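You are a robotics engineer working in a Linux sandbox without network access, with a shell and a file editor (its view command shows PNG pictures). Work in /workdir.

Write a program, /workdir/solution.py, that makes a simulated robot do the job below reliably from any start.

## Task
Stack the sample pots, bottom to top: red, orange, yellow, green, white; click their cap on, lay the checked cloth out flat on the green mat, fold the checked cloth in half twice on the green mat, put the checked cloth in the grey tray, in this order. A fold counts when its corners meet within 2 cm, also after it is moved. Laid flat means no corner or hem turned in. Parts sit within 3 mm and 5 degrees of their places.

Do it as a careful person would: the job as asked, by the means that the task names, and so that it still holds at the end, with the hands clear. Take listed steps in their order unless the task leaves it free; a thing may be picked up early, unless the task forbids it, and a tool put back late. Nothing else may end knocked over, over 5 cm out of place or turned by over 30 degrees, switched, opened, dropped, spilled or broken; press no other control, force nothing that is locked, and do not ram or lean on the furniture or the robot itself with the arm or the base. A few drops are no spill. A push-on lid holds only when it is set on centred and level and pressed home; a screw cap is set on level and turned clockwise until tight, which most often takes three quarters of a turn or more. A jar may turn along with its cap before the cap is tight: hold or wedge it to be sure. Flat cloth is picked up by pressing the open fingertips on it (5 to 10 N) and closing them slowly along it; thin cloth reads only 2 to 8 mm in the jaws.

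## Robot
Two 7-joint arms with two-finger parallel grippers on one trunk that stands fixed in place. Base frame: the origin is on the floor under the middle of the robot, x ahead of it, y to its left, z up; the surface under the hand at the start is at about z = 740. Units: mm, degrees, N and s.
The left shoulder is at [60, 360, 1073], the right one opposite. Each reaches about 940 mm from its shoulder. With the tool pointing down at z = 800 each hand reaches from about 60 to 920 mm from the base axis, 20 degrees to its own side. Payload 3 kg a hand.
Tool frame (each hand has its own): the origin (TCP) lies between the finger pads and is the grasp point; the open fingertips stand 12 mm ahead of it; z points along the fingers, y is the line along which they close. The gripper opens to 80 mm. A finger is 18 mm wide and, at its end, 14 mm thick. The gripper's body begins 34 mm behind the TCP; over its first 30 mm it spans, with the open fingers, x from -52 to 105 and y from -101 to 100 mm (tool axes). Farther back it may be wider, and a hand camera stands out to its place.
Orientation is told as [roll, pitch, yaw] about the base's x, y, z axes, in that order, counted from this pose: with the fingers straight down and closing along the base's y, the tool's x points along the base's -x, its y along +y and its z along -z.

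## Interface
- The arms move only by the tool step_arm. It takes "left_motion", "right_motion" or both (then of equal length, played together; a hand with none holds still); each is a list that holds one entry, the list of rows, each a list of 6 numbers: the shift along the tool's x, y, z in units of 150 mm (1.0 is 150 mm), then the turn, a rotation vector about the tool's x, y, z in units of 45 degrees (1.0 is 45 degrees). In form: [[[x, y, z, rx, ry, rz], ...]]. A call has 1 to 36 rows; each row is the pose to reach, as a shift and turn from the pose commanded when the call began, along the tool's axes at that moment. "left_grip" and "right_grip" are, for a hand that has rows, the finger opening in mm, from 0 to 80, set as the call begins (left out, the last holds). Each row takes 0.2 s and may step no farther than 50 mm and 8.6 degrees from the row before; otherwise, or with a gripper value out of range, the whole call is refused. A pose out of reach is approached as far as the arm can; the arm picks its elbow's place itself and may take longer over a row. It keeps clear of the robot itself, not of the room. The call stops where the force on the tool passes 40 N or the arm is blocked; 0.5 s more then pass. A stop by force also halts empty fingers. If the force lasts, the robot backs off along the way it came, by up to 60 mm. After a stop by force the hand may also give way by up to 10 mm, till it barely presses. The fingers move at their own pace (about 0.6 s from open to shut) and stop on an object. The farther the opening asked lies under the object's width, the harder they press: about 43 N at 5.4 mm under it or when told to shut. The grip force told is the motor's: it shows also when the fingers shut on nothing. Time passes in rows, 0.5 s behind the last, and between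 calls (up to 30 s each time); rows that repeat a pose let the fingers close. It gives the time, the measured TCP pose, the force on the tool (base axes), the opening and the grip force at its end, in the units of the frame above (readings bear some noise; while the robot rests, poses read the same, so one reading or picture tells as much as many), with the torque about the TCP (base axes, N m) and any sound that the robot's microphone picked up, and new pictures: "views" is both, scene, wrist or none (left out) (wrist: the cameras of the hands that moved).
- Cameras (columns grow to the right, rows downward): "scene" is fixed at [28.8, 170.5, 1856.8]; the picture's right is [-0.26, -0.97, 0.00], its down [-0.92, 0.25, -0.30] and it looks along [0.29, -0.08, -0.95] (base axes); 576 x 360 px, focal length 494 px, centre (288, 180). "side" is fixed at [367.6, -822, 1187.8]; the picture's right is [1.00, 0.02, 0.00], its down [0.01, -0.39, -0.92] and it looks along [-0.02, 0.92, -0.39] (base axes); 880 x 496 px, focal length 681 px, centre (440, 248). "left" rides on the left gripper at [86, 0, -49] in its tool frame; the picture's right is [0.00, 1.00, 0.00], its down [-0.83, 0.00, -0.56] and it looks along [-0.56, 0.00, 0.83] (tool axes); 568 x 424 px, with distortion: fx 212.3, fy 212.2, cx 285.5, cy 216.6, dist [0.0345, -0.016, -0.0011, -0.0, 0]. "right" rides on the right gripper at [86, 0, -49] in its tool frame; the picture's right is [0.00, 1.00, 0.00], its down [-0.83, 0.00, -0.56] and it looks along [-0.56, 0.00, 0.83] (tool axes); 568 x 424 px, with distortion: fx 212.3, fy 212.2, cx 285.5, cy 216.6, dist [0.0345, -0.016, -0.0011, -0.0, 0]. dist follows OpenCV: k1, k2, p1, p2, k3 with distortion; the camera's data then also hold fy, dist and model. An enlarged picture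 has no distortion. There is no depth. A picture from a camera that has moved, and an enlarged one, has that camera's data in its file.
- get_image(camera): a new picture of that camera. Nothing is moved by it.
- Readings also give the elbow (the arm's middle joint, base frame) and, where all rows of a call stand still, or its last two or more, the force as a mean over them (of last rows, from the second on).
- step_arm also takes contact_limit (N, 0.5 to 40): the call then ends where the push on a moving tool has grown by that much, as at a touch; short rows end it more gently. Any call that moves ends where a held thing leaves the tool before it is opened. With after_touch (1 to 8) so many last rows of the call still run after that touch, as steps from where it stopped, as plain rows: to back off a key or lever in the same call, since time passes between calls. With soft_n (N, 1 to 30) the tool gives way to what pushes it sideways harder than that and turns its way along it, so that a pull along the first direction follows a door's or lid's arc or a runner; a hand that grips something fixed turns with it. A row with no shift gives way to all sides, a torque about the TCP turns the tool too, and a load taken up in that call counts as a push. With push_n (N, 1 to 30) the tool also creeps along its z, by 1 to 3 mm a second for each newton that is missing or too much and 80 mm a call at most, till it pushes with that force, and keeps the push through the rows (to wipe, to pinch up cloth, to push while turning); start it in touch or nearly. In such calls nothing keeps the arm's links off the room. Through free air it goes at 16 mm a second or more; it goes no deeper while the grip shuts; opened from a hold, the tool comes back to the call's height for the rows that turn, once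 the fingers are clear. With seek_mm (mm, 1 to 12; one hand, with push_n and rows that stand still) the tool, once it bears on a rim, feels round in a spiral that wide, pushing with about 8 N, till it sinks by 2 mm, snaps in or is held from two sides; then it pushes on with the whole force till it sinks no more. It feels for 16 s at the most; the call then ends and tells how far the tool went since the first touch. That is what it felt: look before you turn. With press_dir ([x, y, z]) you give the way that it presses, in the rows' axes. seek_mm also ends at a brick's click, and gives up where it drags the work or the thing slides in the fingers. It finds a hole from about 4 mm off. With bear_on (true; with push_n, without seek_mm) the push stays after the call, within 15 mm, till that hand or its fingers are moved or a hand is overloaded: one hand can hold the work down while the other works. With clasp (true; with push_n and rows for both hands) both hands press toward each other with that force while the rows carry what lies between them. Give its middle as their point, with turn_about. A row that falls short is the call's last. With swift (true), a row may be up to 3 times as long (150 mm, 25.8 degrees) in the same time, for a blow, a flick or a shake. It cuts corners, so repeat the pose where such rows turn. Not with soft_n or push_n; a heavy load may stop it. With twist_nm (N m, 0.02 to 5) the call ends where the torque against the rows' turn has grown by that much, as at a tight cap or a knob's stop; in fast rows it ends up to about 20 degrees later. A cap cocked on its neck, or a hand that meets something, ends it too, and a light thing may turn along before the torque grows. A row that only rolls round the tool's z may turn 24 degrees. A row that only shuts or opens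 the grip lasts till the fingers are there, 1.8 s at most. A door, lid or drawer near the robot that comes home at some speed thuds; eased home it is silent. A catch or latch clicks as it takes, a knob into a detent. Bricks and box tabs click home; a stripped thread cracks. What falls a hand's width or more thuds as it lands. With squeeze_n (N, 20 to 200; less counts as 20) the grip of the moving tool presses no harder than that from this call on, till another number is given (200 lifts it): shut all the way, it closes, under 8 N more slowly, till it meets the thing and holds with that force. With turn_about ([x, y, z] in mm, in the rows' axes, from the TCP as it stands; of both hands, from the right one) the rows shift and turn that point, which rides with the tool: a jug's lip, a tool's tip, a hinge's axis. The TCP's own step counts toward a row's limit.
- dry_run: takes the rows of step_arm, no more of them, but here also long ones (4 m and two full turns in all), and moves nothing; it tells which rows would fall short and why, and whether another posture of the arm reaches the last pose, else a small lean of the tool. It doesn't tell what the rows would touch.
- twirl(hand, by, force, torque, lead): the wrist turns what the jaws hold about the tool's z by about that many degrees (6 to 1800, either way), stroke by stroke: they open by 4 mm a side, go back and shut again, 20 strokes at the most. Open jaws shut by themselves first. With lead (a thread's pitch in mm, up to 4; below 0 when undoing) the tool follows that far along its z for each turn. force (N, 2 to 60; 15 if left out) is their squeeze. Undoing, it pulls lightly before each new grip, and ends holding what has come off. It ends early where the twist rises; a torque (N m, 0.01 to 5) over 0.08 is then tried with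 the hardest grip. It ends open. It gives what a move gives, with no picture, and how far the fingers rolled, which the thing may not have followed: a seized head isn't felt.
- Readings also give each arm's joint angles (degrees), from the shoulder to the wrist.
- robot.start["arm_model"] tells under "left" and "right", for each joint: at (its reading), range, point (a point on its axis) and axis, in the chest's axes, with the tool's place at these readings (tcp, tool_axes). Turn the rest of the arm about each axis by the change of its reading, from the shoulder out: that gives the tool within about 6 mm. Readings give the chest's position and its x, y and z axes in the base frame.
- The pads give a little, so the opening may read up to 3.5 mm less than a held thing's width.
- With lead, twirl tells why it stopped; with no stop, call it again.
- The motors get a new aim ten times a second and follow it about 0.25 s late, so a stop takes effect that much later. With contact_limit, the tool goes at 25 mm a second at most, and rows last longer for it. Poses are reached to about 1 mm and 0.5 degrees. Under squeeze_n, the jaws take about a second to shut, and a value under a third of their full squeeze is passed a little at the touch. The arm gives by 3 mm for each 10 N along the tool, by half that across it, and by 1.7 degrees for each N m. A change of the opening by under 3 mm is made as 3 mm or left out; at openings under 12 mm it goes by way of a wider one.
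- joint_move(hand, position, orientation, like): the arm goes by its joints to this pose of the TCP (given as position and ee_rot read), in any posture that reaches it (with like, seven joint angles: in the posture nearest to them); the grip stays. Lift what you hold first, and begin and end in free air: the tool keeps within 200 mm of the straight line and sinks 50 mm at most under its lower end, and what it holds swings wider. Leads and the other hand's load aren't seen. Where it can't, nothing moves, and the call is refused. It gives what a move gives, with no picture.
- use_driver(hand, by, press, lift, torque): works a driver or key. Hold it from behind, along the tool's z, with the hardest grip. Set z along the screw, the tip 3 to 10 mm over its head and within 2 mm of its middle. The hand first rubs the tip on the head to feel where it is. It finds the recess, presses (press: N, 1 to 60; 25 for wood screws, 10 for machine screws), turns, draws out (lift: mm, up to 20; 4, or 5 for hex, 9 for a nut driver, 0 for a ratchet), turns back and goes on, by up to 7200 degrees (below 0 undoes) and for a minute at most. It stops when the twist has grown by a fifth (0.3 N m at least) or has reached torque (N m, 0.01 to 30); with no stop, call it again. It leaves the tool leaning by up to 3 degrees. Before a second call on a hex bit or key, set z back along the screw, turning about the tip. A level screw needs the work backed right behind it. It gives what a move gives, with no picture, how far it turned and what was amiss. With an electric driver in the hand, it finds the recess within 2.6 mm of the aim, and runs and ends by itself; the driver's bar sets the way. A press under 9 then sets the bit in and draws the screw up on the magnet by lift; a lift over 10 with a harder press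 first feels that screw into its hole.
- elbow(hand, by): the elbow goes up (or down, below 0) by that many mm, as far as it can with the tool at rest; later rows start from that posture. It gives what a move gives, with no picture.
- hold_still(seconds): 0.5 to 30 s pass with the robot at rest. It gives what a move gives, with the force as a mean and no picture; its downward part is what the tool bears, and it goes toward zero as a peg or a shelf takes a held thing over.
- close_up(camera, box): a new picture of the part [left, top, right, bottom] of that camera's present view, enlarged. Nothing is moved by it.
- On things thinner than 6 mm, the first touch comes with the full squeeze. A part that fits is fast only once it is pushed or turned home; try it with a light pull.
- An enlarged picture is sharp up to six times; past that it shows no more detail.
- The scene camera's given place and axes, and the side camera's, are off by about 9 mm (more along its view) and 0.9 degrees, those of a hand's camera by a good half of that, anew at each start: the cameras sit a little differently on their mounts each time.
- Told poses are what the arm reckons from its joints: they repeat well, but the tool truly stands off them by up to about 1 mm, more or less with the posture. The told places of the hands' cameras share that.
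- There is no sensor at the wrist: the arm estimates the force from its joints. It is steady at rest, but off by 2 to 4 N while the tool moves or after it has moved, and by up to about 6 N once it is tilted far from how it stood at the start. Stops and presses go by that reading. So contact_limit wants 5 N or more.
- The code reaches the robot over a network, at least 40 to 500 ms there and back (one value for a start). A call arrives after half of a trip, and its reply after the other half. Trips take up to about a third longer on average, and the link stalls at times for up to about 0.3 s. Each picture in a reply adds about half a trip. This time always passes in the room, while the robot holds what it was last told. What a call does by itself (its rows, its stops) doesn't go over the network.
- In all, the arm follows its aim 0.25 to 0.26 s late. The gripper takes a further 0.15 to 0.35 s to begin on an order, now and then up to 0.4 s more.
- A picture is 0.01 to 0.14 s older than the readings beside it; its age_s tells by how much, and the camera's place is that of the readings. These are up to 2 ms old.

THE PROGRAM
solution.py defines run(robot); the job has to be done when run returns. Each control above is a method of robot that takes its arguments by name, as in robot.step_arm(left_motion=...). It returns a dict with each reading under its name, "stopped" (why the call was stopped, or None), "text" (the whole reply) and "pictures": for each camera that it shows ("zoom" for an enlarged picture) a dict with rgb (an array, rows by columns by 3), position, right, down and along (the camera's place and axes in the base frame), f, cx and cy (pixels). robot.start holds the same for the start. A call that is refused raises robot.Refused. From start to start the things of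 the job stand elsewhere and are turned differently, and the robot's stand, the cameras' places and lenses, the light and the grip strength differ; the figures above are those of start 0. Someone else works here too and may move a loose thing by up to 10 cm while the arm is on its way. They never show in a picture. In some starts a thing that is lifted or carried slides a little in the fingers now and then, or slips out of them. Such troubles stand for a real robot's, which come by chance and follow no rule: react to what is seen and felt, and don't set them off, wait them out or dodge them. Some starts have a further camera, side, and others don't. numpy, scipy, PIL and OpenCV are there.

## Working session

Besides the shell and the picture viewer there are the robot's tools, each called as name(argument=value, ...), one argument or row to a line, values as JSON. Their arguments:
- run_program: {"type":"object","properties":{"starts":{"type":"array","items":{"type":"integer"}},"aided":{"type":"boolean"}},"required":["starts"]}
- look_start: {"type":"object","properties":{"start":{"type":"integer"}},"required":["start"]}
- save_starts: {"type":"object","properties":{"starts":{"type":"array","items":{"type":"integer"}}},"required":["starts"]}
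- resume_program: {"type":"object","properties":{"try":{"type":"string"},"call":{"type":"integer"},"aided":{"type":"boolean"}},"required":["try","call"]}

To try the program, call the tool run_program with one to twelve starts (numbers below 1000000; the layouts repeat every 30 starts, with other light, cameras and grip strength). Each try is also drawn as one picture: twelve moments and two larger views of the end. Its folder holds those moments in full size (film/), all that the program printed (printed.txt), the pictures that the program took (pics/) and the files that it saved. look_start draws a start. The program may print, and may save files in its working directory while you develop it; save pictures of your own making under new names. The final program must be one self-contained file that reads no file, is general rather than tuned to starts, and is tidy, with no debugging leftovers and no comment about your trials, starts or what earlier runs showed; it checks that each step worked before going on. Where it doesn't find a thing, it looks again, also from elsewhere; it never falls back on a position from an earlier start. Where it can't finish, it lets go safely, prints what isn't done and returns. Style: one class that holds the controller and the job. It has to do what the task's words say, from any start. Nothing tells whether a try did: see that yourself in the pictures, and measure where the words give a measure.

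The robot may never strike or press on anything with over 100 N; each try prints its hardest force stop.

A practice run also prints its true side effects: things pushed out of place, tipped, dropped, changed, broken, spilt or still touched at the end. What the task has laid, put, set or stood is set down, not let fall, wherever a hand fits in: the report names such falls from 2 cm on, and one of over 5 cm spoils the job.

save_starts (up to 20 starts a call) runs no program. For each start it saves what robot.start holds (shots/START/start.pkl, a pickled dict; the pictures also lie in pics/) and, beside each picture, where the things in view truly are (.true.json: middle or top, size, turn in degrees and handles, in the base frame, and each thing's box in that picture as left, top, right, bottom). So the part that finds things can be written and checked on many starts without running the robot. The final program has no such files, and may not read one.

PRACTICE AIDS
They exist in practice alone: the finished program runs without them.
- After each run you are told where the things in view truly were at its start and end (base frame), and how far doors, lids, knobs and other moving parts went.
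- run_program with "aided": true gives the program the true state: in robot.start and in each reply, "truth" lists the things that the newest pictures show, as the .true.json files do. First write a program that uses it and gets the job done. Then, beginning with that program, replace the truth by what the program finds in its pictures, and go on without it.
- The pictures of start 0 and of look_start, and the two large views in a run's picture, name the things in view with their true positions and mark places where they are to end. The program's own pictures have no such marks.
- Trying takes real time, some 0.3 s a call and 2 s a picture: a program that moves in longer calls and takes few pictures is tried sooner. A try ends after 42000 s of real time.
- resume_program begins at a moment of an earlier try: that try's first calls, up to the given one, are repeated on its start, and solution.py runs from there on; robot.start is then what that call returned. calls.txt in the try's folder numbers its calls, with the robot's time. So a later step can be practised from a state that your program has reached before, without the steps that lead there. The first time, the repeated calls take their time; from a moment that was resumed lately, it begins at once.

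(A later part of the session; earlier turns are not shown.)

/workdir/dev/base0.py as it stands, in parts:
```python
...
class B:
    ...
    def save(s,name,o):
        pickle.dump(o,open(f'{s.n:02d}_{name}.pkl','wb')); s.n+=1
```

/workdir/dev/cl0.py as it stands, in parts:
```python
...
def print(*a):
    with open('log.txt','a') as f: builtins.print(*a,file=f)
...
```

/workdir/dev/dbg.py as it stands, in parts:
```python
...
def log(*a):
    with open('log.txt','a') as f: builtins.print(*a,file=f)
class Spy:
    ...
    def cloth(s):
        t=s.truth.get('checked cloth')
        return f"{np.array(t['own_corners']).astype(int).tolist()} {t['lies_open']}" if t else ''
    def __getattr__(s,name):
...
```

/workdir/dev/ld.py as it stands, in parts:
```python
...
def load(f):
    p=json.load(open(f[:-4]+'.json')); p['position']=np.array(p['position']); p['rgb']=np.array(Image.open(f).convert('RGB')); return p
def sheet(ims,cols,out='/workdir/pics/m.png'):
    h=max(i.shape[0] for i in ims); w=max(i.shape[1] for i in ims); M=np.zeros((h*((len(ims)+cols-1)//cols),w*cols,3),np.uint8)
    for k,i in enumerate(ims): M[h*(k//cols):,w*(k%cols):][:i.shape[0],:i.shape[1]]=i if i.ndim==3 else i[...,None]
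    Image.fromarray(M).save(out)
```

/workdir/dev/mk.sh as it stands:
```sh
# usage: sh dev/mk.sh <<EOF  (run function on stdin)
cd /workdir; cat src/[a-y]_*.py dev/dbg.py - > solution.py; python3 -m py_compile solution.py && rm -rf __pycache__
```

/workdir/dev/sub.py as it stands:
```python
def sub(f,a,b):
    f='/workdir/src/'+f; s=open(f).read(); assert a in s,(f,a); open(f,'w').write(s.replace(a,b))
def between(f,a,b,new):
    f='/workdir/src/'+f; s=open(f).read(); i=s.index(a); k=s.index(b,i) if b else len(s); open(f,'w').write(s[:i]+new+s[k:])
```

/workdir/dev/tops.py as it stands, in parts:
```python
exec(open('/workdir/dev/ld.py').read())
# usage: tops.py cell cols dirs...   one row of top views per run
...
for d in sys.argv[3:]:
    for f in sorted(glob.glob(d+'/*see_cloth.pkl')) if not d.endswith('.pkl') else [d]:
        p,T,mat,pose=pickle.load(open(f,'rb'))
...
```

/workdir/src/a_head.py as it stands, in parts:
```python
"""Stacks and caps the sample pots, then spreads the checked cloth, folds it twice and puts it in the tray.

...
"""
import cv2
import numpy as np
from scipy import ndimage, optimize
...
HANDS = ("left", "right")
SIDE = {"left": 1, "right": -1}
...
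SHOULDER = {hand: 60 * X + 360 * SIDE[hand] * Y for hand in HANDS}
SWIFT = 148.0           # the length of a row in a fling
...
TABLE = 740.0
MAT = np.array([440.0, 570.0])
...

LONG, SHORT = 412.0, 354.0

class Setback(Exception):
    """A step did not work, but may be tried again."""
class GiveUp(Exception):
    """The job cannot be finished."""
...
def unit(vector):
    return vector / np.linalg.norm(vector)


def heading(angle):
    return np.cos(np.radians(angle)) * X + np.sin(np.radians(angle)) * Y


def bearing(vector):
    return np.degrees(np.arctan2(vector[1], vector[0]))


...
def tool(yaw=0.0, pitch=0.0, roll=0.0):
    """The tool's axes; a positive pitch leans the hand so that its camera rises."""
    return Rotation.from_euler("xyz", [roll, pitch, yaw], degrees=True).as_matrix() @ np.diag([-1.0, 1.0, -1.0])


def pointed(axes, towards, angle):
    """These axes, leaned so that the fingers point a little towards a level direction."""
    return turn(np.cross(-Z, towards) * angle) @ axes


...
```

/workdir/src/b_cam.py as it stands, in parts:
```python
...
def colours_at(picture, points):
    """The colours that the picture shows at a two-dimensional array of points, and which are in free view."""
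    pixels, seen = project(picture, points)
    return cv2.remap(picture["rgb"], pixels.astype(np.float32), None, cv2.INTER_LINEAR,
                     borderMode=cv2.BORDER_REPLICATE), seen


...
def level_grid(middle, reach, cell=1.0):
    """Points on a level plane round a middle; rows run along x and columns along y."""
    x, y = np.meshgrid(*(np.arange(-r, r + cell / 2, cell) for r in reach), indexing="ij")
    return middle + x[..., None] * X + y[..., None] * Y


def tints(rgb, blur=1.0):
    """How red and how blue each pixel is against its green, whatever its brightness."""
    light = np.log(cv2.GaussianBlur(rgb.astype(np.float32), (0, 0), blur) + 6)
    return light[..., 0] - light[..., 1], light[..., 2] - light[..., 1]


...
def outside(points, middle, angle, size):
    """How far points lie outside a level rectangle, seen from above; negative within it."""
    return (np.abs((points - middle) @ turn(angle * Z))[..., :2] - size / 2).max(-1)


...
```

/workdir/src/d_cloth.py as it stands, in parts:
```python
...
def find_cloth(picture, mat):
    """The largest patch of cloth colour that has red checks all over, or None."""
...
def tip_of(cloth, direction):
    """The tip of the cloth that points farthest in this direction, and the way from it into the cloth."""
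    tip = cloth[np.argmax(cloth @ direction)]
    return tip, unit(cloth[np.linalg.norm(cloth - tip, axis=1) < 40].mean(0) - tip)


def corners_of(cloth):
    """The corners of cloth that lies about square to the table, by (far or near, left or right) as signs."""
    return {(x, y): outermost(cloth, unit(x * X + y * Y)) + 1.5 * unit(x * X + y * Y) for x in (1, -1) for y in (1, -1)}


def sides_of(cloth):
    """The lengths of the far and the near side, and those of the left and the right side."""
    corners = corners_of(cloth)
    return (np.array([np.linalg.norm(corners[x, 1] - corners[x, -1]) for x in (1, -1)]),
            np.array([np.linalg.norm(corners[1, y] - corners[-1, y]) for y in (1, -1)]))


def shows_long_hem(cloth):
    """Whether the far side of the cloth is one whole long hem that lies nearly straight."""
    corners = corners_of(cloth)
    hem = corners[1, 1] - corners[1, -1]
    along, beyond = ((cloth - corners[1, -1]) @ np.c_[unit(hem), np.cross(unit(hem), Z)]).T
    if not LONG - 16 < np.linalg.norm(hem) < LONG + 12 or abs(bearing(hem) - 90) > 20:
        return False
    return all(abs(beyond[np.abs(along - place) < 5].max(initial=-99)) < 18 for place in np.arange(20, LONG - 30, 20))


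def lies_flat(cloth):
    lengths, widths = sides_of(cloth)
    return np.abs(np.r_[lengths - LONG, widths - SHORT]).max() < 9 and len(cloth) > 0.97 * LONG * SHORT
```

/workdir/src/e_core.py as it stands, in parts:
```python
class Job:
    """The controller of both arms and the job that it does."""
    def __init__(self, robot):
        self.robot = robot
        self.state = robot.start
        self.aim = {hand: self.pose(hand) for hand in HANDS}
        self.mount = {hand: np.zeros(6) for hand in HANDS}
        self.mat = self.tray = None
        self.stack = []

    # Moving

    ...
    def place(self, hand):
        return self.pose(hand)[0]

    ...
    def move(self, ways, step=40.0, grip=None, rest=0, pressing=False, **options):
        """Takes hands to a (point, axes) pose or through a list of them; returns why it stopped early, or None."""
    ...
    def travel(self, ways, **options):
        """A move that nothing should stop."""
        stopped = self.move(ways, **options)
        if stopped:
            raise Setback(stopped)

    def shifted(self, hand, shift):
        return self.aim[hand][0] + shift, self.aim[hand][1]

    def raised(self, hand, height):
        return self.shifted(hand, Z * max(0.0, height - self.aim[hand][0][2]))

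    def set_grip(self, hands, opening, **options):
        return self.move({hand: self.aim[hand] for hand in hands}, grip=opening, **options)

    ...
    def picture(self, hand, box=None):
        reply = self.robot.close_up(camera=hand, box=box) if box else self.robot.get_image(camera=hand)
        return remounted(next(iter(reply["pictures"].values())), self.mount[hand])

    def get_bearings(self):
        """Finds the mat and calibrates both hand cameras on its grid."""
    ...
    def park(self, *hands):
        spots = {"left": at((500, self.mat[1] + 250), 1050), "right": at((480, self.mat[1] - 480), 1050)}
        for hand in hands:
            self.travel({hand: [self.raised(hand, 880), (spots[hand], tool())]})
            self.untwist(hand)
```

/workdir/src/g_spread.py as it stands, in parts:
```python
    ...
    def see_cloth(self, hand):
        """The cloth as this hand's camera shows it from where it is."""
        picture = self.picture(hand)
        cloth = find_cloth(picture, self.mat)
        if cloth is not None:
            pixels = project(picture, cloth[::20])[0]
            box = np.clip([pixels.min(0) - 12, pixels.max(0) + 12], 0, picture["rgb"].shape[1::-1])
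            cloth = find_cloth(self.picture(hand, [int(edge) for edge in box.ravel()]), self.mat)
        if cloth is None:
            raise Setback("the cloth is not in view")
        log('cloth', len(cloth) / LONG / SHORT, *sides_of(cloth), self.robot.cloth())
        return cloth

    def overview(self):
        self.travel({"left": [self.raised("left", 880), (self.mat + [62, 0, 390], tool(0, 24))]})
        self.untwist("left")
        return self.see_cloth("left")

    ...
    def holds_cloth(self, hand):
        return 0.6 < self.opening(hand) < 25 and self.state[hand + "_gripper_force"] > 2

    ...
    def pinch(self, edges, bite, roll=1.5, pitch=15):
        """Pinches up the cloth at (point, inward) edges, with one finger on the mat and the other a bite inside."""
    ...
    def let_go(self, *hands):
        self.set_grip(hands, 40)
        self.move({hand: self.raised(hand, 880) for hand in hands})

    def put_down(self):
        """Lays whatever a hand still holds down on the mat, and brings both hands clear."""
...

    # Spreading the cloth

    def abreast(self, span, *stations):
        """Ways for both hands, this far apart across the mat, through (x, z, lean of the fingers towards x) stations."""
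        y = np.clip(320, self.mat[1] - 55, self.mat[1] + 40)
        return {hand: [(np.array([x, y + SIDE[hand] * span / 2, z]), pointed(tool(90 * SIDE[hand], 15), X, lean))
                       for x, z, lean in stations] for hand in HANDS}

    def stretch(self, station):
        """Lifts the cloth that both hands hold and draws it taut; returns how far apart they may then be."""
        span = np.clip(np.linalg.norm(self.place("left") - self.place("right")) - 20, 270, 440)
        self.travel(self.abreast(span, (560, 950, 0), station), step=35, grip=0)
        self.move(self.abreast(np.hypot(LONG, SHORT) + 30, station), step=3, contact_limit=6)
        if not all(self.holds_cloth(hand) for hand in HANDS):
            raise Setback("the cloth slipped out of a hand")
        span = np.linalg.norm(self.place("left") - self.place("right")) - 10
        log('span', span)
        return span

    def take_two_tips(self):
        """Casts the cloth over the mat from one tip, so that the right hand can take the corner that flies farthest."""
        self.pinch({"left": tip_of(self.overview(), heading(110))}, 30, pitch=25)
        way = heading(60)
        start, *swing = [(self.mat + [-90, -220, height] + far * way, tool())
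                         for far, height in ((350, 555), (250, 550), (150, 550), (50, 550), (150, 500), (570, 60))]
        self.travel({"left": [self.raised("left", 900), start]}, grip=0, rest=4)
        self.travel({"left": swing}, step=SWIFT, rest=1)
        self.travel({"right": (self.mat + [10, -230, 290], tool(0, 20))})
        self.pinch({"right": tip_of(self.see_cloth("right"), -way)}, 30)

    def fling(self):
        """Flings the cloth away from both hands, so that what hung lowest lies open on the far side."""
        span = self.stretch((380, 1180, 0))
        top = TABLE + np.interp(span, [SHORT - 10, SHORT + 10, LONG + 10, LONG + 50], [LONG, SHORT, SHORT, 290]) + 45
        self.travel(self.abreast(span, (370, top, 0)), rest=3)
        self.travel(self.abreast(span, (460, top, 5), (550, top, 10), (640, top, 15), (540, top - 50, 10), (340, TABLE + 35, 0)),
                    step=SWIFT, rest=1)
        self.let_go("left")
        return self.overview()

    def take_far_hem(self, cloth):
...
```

View /workdir/runs/031_start7/film.png

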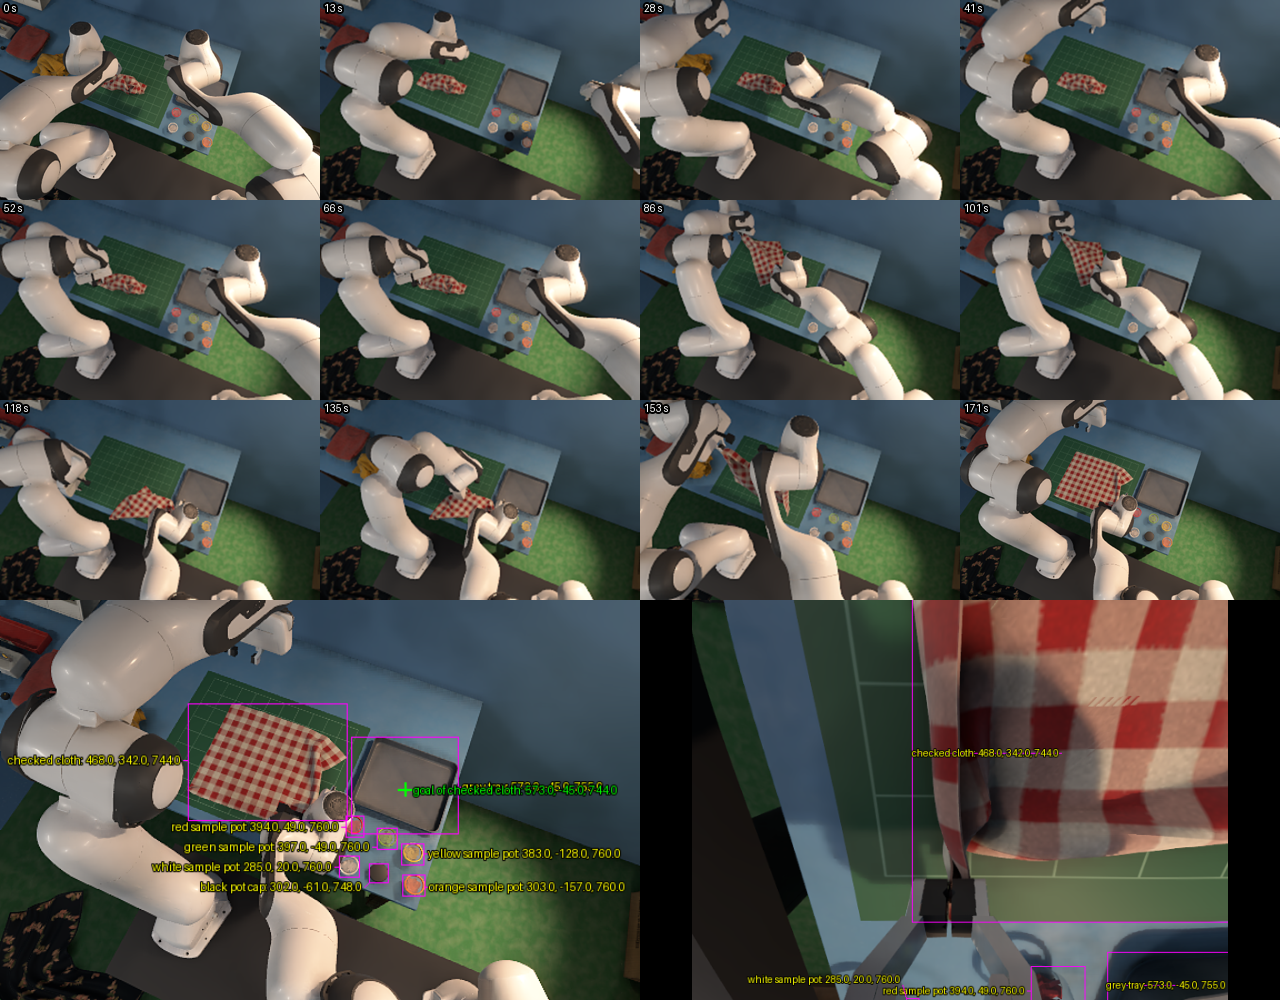

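```bash
cd /workdir && cat dev/ld.py && python3 - <<'EOF'
exec(open('dev/sub.py').read())
sub('a_head.py','LONG, SHORT = 412.0, 354.0','LONG, SHORT, CHECK_PERIOD = 412.0, 354.0, 37.3')
sub('d_cloth.py','''def corners_of(cloth):''','''def clean_corners(picture, cloth):
    """The cloth's tips as (point, inward, score); a corner that lies open, with checks square to its hems, scores 1."""
    steps = np.arange(3, 59, 2.0)
    along, across = np.meshgrid(steps, steps)
    waves = [wave(2 * np.pi * way.ravel() / CHECK_PERIOD) for way in (along, across) for wave in (np.sin, np.cos)]
    checks = np.linalg.qr(np.transpose(waves - np.mean(waves, axis=1, keepdims=True)))[0]
    found = []
    for direction in range(0, 360, 15):
        tip, inward = tip_of(cloth, heading(direction))
        quarters = np.sum(np.linalg.norm(cloth - tip, axis=1) < 50) / (np.pi / 4 * 50 ** 2)
        for angle in bearing(inward) + np.arange(-8, 9, 4):
            square = tip + along[..., None] * heading(angle - 45) + across[..., None] * heading(angle + 45)
            red = tints(colours_at(picture, square)[0])[0].ravel()
            fit = np.sum((red @ checks) ** 2) / (red.var() * len(red) + 1e-6)
            found.append((tip, heading(angle), fit - 0.5 * abs(quarters - 1.08)))
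    found.sort(key=lambda corner: -corner[2])
    return [corner for index, corner in enumerate(found)
            if all(np.linalg.norm(corner[0] - other[0]) > 30 for other in found[:index])]


def corners_of(cloth):''')
EOF
cat > dev/t7.py <<'EOF'
exec(open('/workdir/dev/ld.py').read())
import time
cell=float(sys.argv[1]); cols=int(sys.argv[2]); ims=[]; S=[]
for d in sys.argv[3:]:
    for f in sorted(glob.glob(d+'/*see_cloth.pkl')):
        p,T,mat,pose=pickle.load(open(f,'rb'))
        if 'dist' in p and np.any(p['dist']): continue
        g=level_grid(mat+2*Z,(250,300),cell); im=colours_at(dict(p,rgb=cv2.GaussianBlur(p['rgb'],(0,0),.6*cell)),g)[0].copy()
        P=lambda c:(int((c[1]-g[0,0,1])/cell),int((c[0]-g[0,0,0])/cell))
        cl=find_cloth(p,mat); t=time.time(); cs=clean_corners(p,cl); t=time.time()-t
        tc=np.array(T['checked cloth']['own_corners']) if T else np.zeros((1,3))
        for c in tc: cv2.circle(im,P(c),2,(0,255,255),-1)
        for c,i,s in cs:
            S.append((s,np.linalg.norm((tc-c)[:,:2],axis=1).min()))
            if s>.35: cv2.line(im,P(c),P(c+30*i),(0,0,255),1); cv2.putText(im,'%d'%(100*s),P(c-25*i+[10,-20,0]),0,.45,(255,255,0))
        cv2.putText(im,f.split('start')[1].split('_')[0],(2,12),0,.4,(255,255,255)); ims.append(im)
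S=np.array(S); print(t)
print('true',np.sort(S[S[:,1]<10,0]*100).astype(int)); print('false',np.sort(S[S[:,1]>=10,0]*100).astype(int)[-25:])
sheet(ims[:30],cols)
EOF
python3 dev/t7.py 2.3 6 runs/031_* runs/030_* runs/029_* runs/028_*
```

```text
import glob,pickle,json,sys,time
from PIL import Image
exec(''.join(open(f).read() for f in sorted(glob.glob('/workdir/src/[a-d]_*.py'))))
np.set_printoptions(precision=2,suppress=True,linewidth=200)
def load(f):
    p=json.load(open(f[:-4]+'.json')); p['position']=np.array(p['position']); p['rgb']=np.array(Image.open(f).convert('RGB')); return p
def sheet(ims,cols,out='/workdir/pics/m.png'):
    h=max(i.shape[0] for i in ims); w=max(i.shape[1] for i in ims); M=np.zeros((h*((len(ims)+cols-1)//cols),w*cols,3),np.uint8)
    for k,i in enumerate(ims): M[h*(k//cols):,w*(k%cols):][:i.shape[0],:i.shape[1]]=i if i.ndim==3 else i[...,None]
    Image.fromarray(M).save(out)
0.08238673210144043
true [-22 -19 -10  -7  -2   0   0   1   3   3   3   6   6  11  11  11  12  12  13  13  13  14  15  15  15  15  15  17  18  19  19  19  19  19  19  20  21  22  22  23  23  25  25  26  26  27  27  27  27
  28  29  29  29  32  32  32  35  36  37  38  38  39  39  40  40  42  43  44  44  45  47  47  47  47  47  48  49  49  49  52  53  53  53  54  54  54  55  55  57  57  57  57  59  59  59  60  60  60
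  60  60  60  60  60  61  61  61  62  62  62  62  63  64  66  67  67  67  67  68  69  69  69  70  70  71  71  71  72  73  73  73  73  74  74  74  74  74  74  75  75  75  75  75  75  75  75  75  76
  76  76  76  76  77  77  77  77  77  77  77  78  78  78  78  78  79  80  80  80  81  81  81  82  83  83  83  84  84  85]
false [58 58 58 59 59 60 60 61 63 64 64 65 65 65 66 66 66 66 67 68 68 71 72 75 75]
```

View /workdir/pics/m.png

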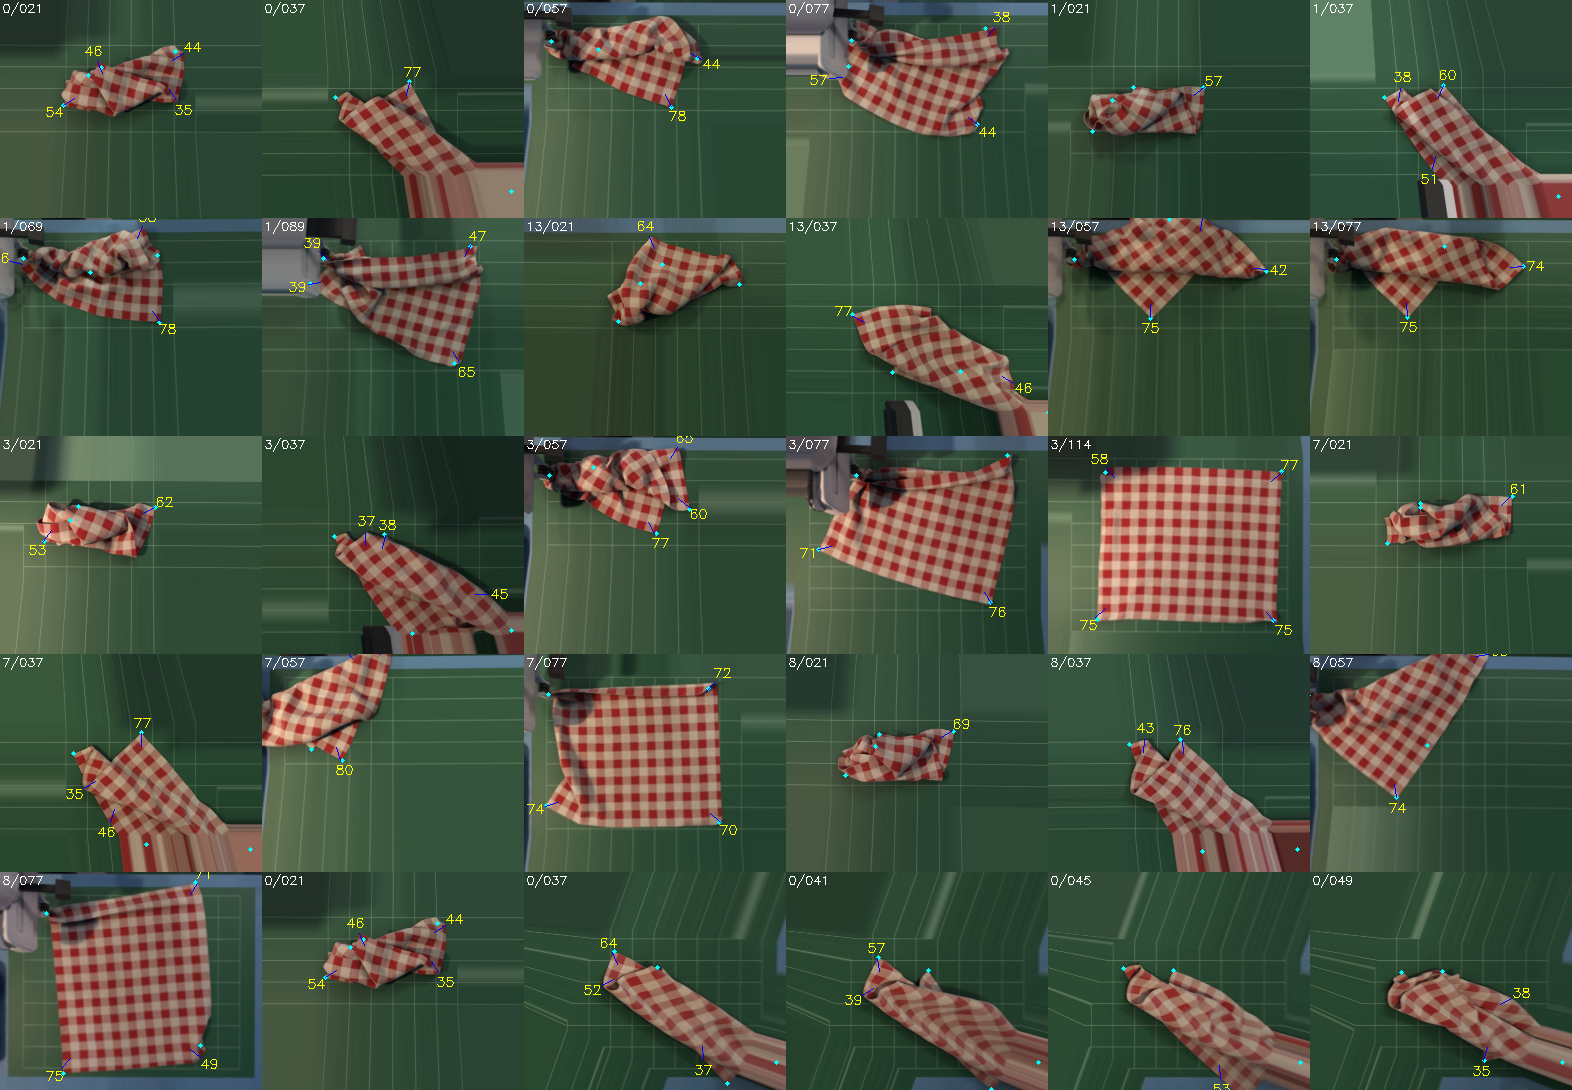

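```bash
cd /workdir && cat > dev/t8.py <<'EOF'
exec(open('/workdir/dev/ld.py').read())
p,T,mat,pose=pickle.load(open('runs/031_start3/114_see_cloth.pkl','rb'))
print(p['rgb'].shape, sides_of(find_cloth(p,mat)), len(find_cloth(p,mat))/LONG/SHORT)
Image.fromarray(p['rgb']).save('pics/m.png')
EOF
python3 dev/t8.py; tail -14 runs/031_start3/log.txt | sed -E 's/\.[0-9]([] ])/\1/g; s/ +/ /g' | cut -c1-200
```

```text
(421, 568, 3) (array([417.21, 410.32]), array([344.75, 346.99])) 1.0053480335691953
#102 197 pinch<take_far_hem l[636 328 755] [ 1 14 73] F5 o3 g3 j3=-6 
#103 200 stretch<lay_flat l[ 598 395 1139] [ 0 15 90] F0 o3 g2 j3=-16 r[ 600 68 1143] [ -0 15 -90. ] F-1 o2 g23 j3=-86 
#104 204 stretch<lay_flat l[ 598. 428 1138] [-0 15 90. ] F-0 o1 g23 j3=-18 r[ 599 34 1142] [ -0 15 -90. ] F-0 o2 g23 j3=-89 stopped in row 14 (right hand): 
span 384.32060559904806
#105 205 lay_flat<run l[ 610 425 1140] [ 0 14 90] F0 o1 g23 j3=-18 r[ 610 39. 1139] [ 0. 14 -89] F-0 o2 g23 j3=-88 
#106 208 lay_flat<run l[639 427 779] [ 5 15. 91] F0 o1 g23 j3=-13 r[641 39 779] [ -5. 14 -90] F0 o2 g23 j3=-64 
#107 209 lay_flat<run l[659 424 759] [ 5. 14 91. ] F2 o1 g23 j3=-12 r[661 39. 758] [ -5. 14 -91. ] F-0 o2 g23 j3=-62 
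#108 210 lay_flat<run l[659 424 759] [ 5 14 91] F0 o14 g0 j3=-12 r[661 39 758] [ -5. 14 -91. ] F-0 o14 g0 j3=-62 
#109 212 lay_flat<run l[689 424 765] [ 5 14 91] F-0 o14 g0 j3=-12 r[692. 39. 765] [ -5. 14 -90] F-0 o14 g0 j3=-61 
#110 216 park<lay_flat r[ 479 -287 1050] [ 0 0. -0] F-0 o14 g0 j3=-116 
#111 221 untwist<park r[ 479 -287 1050] [ 0 0. -0] F-0 o14 g0 j3=13 
#112 225 overview<lay_flat l[ 559 190 1129] [ 0 24. -0] F1 o14 g0 j3=1 
cloth 1.0053480335691953 [417 410] [344 347. ] [[670, 7, 749], [331, 25, 748], [330, 429, 741], [673, 410, 741]] 0.99
FLAT False
```

View /workdir/pics/m.png

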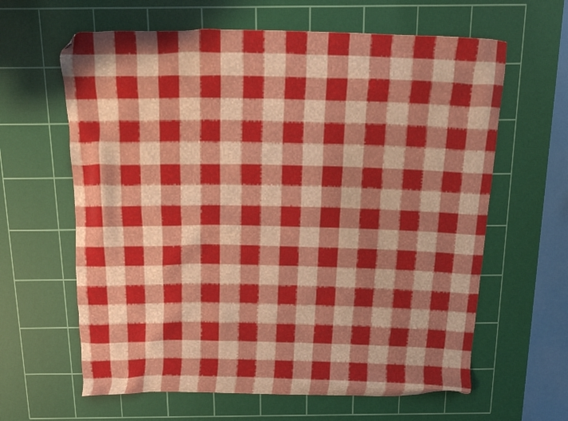

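```bash
cd /workdir && python3 - <<'EOF'
exec(open('dev/sub.py').read())
sub('a_head.py','354.0, 37.3','354.0, 40.0')
between('d_cloth.py','def shows_long_hem','def lies_flat','''def far_long_hem(corners):
    """The (point, inward) edges for both hands at a long hem that lies open on the cloth's far side, or None."""
    for left, right in permutations([corner for corner in corners if corner[2] > 0.45], 2):
        hem = left[0] - right[0]
        inward = {"left": bearing(left[1]) - 45, "right": bearing(right[1]) + 45}
        squareness = min(heading(angle) @ np.cross(Z, unit(hem)) for angle in inward.values())
        if SHORT + 20 < np.linalg.norm(hem) < LONG + 15 and abs(bearing(hem) - 90) < 25 and squareness > 0.85:
            return {hand: (corner[0] + HEM_INSET * heading(inward[hand] + 90 * SIDE[hand]), heading(inward[hand]))
                    for hand, corner in zip(HANDS, (left, right))}
    return None


''')
sub('a_head.py','import cv2\n','from itertools import permutations\n\nimport cv2\n')
sub('a_head.py','354.0, 40.0\n','354.0, 40.0\nHEM_INSET = 30.0        # how far from its corners a hem is held\n')
sub('d_cloth.py','.max() < 9 and','.max() < 12 and')
sub('g_spread.py','''            cloth = find_cloth(self.picture(hand, [int(edge) for edge in box.ravel()]), self.mat)
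''','''            picture = self.picture(hand, [int(edge) for edge in box.ravel()])
            cloth = find_cloth(picture, self.mat)
''')
sub('g_spread.py','''self.robot.cloth())
        return cloth''','''self.robot.cloth())
        self.corners = clean_corners(picture, cloth)
        return cloth''')
sub('e_core.py','        self.stack = []\n','        self.stack = []\n        self.corners = []\n')
between('g_spread.py','    # Spreading the cloth',None,'''    # Spreading the cloth

    @property
    def lane(self):
        """The y of the line along the mat that suits the reach of both arms."""
        return np.clip(320, self.mat[1] - 55, self.mat[1] + 40)

    def awkwardness(self, hand, point):
        """How far a point lies outside the part of the table where this hand pinches well."""
        reach = np.linalg.norm((point - SHOULDER[hand])[:2])
        return max(0, 310 - reach, reach - 775, outside(point, self.mat + 30 * X, 0, MAT + [100, -80]))

    def best_corner(self, hand, holder=None):
        """The best of the corners last seen, if possible the one at a long hem's length from the hand that holds on."""
        def worth(corner):
            point, _, score = corner
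            misfit = abs(np.linalg.norm(point - self.place(holder)) - LONG + 15) if holder else 0
            return score - misfit / 400 - self.awkwardness(hand, point) / 60

        return max(self.corners, key=worth)

    def abreast(self, span, *stations):
        """Ways for both hands, this far apart across the mat, through (x, z, lean of the fingers towards x) stations."""
        return {hand: [(np.array([x, self.lane + side * span / 2, z]), pointed(tool(90 * side, 15), X, lean))
                       for x, z, lean in stations] for hand, side in SIDE.items()}

    def stretch(self, station, widest):
        """Lifts the cloth that both hands hold and draws it taut; returns how far apart they then are."""
        span = np.clip(np.linalg.norm(self.place("left") - self.place("right")), 290, min(widest, 460)) - 20
        self.travel(self.abreast(span, (560, 950, 0), station), step=35, grip=0)
        self.move(self.abreast(widest, station), step=3, contact_limit=6)
        if not all(self.holds_cloth(hand) for hand in HANDS):
            raise Setback("the cloth slipped out of a hand")
        log('span', np.linalg.norm(self.place("left") - self.place("right")))
        return np.linalg.norm(self.place("left") - self.place("right"))

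    def take_two_corners(self):
        """Casts the cloth over the mat from one corner until another lies open for the right hand."""
        self.pinch({"left": self.best_corner("left")[:2]}, 30, pitch=25)
        end = np.array([770, self.lane + 90, TABLE])
        for yaw in (0, 60, -60):
            start, *swing = [(end - back * heading(35) + height * Z, tool(yaw))
                             for back, height in ((220, 555), (320, 550), (420, 550), (520, 550), (420, 500), (0, 60))]
            self.park("right")
            self.travel({"left": [self.raised("left", 900), start]}, grip=0, rest=4)
            self.travel({"left": swing}, step=SWIFT, rest=1)
            self.travel({"right": (np.array([540, self.lane - 120, 1030]), tool(0, 20))})
            self.see_cloth("right")
            *corner, score = self.best_corner("right", "left")
            if score > 0.62:
                break
        self.pinch({"right": corner}, 30)

    def fling(self):
        """Flings the cloth away from both hands, so that what hung lowest lies open on the far side."""
        span = self.stretch((380, 1180, 0), np.hypot(LONG, SHORT) - 40)
        top = TABLE + np.interp(span, [SHORT - 10, SHORT + 10, LONG + 10, LONG + 50], [LONG, SHORT, SHORT, 290]) + 45
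        self.travel(self.abreast(0.92 * span, (370, top, 0)), rest=3)
        self.travel(self.abreast(0.92 * span, (460, top, 5), (550, top, 10), (640, top, 15), (540, top - 50, 10),
                                 (340, TABLE + 35, 0)), step=SWIFT, rest=1)
        self.let_go("left")

    def lay_flat(self, hem):
        """Takes the far hem, flings the cloth towards the robot and lays the hem down again on the far side."""
        self.pinch(hem, 26)
        span = self.stretch((610, 1140, 0), LONG - 2 * HEM_INSET + 24) - 4
        self.travel(self.abreast(span, (520, 1140, -7), (430, 1140, -14), (340, 1140, -20), (440, 1090, -15),
                                 (640, TABLE + 40, -5)), step=SWIFT, rest=1)
        self.travel(self.abreast(span, (660, TABLE + 19, -5)), step=10)
        self.set_grip(HANDS, 14)
        self.move({hand: self.shifted(hand, 30 * X + 6 * Z) for hand in HANDS}, step=8)
        self.park("right")

    def spread(self):
        """Works the hands from corner to corner until a long hem lies open, and lays the cloth out by that hem."""
        flings = 0
        for _ in range(ROUNDS):
            try:
                cloth = self.overview()
                hem = far_long_hem(self.corners)
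                if lies_flat(cloth) and not self.holds_cloth("right"):
                    return cloth
                if hem:
                    self.let_go("right")
                    self.lay_flat(hem)
                    continue
                if self.holds_cloth("right") and flings < 2:
                    self.pinch({"left": self.best_corner("left", "right")[:2]}, 30, pitch=25)
                else:
                    self.let_go("right")
                    self.park("right")
                    self.take_two_corners()
                    flings = 0
                self.fling()
                flings += 1
            except Setback as setback:
                log('SETBACK', setback)
                self.put_down()
        raise GiveUp("the cloth did not come to lie flat")
''')
EOF
python3 dev/t7.py 2.3 6 runs/031_* runs/030_* runs/029_* runs/028_* | tail -3
sh dev/mk.sh <<'EOF'
ROUNDS=5
def run(robot):
    j=Job(Spy(robot)); j.get_bearings()
    try: j.spread(); log('FLAT')
    except GiveUp as e: log('GIVE',e)
EOF
```

```text
  63  63  63  64  64  65  66  66  67  67  67  68  68  69  69  69  70  70  70  70  71  72  72  72  72  72  73  74  74  74  74  75  75  75  75  75  76  76  76  76  76  76  76  76  77  77  77  77  77
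  78  78  78  78  79  79  79  80  80  80  80  81  81  81  81  83  83  83  83  83  84  84  85  85  86  86]
false [60 60 60 60 60 61 62 62 62 62 62 64 64 64 65 66 67 67 70 70 72 74 76 76 79]
```

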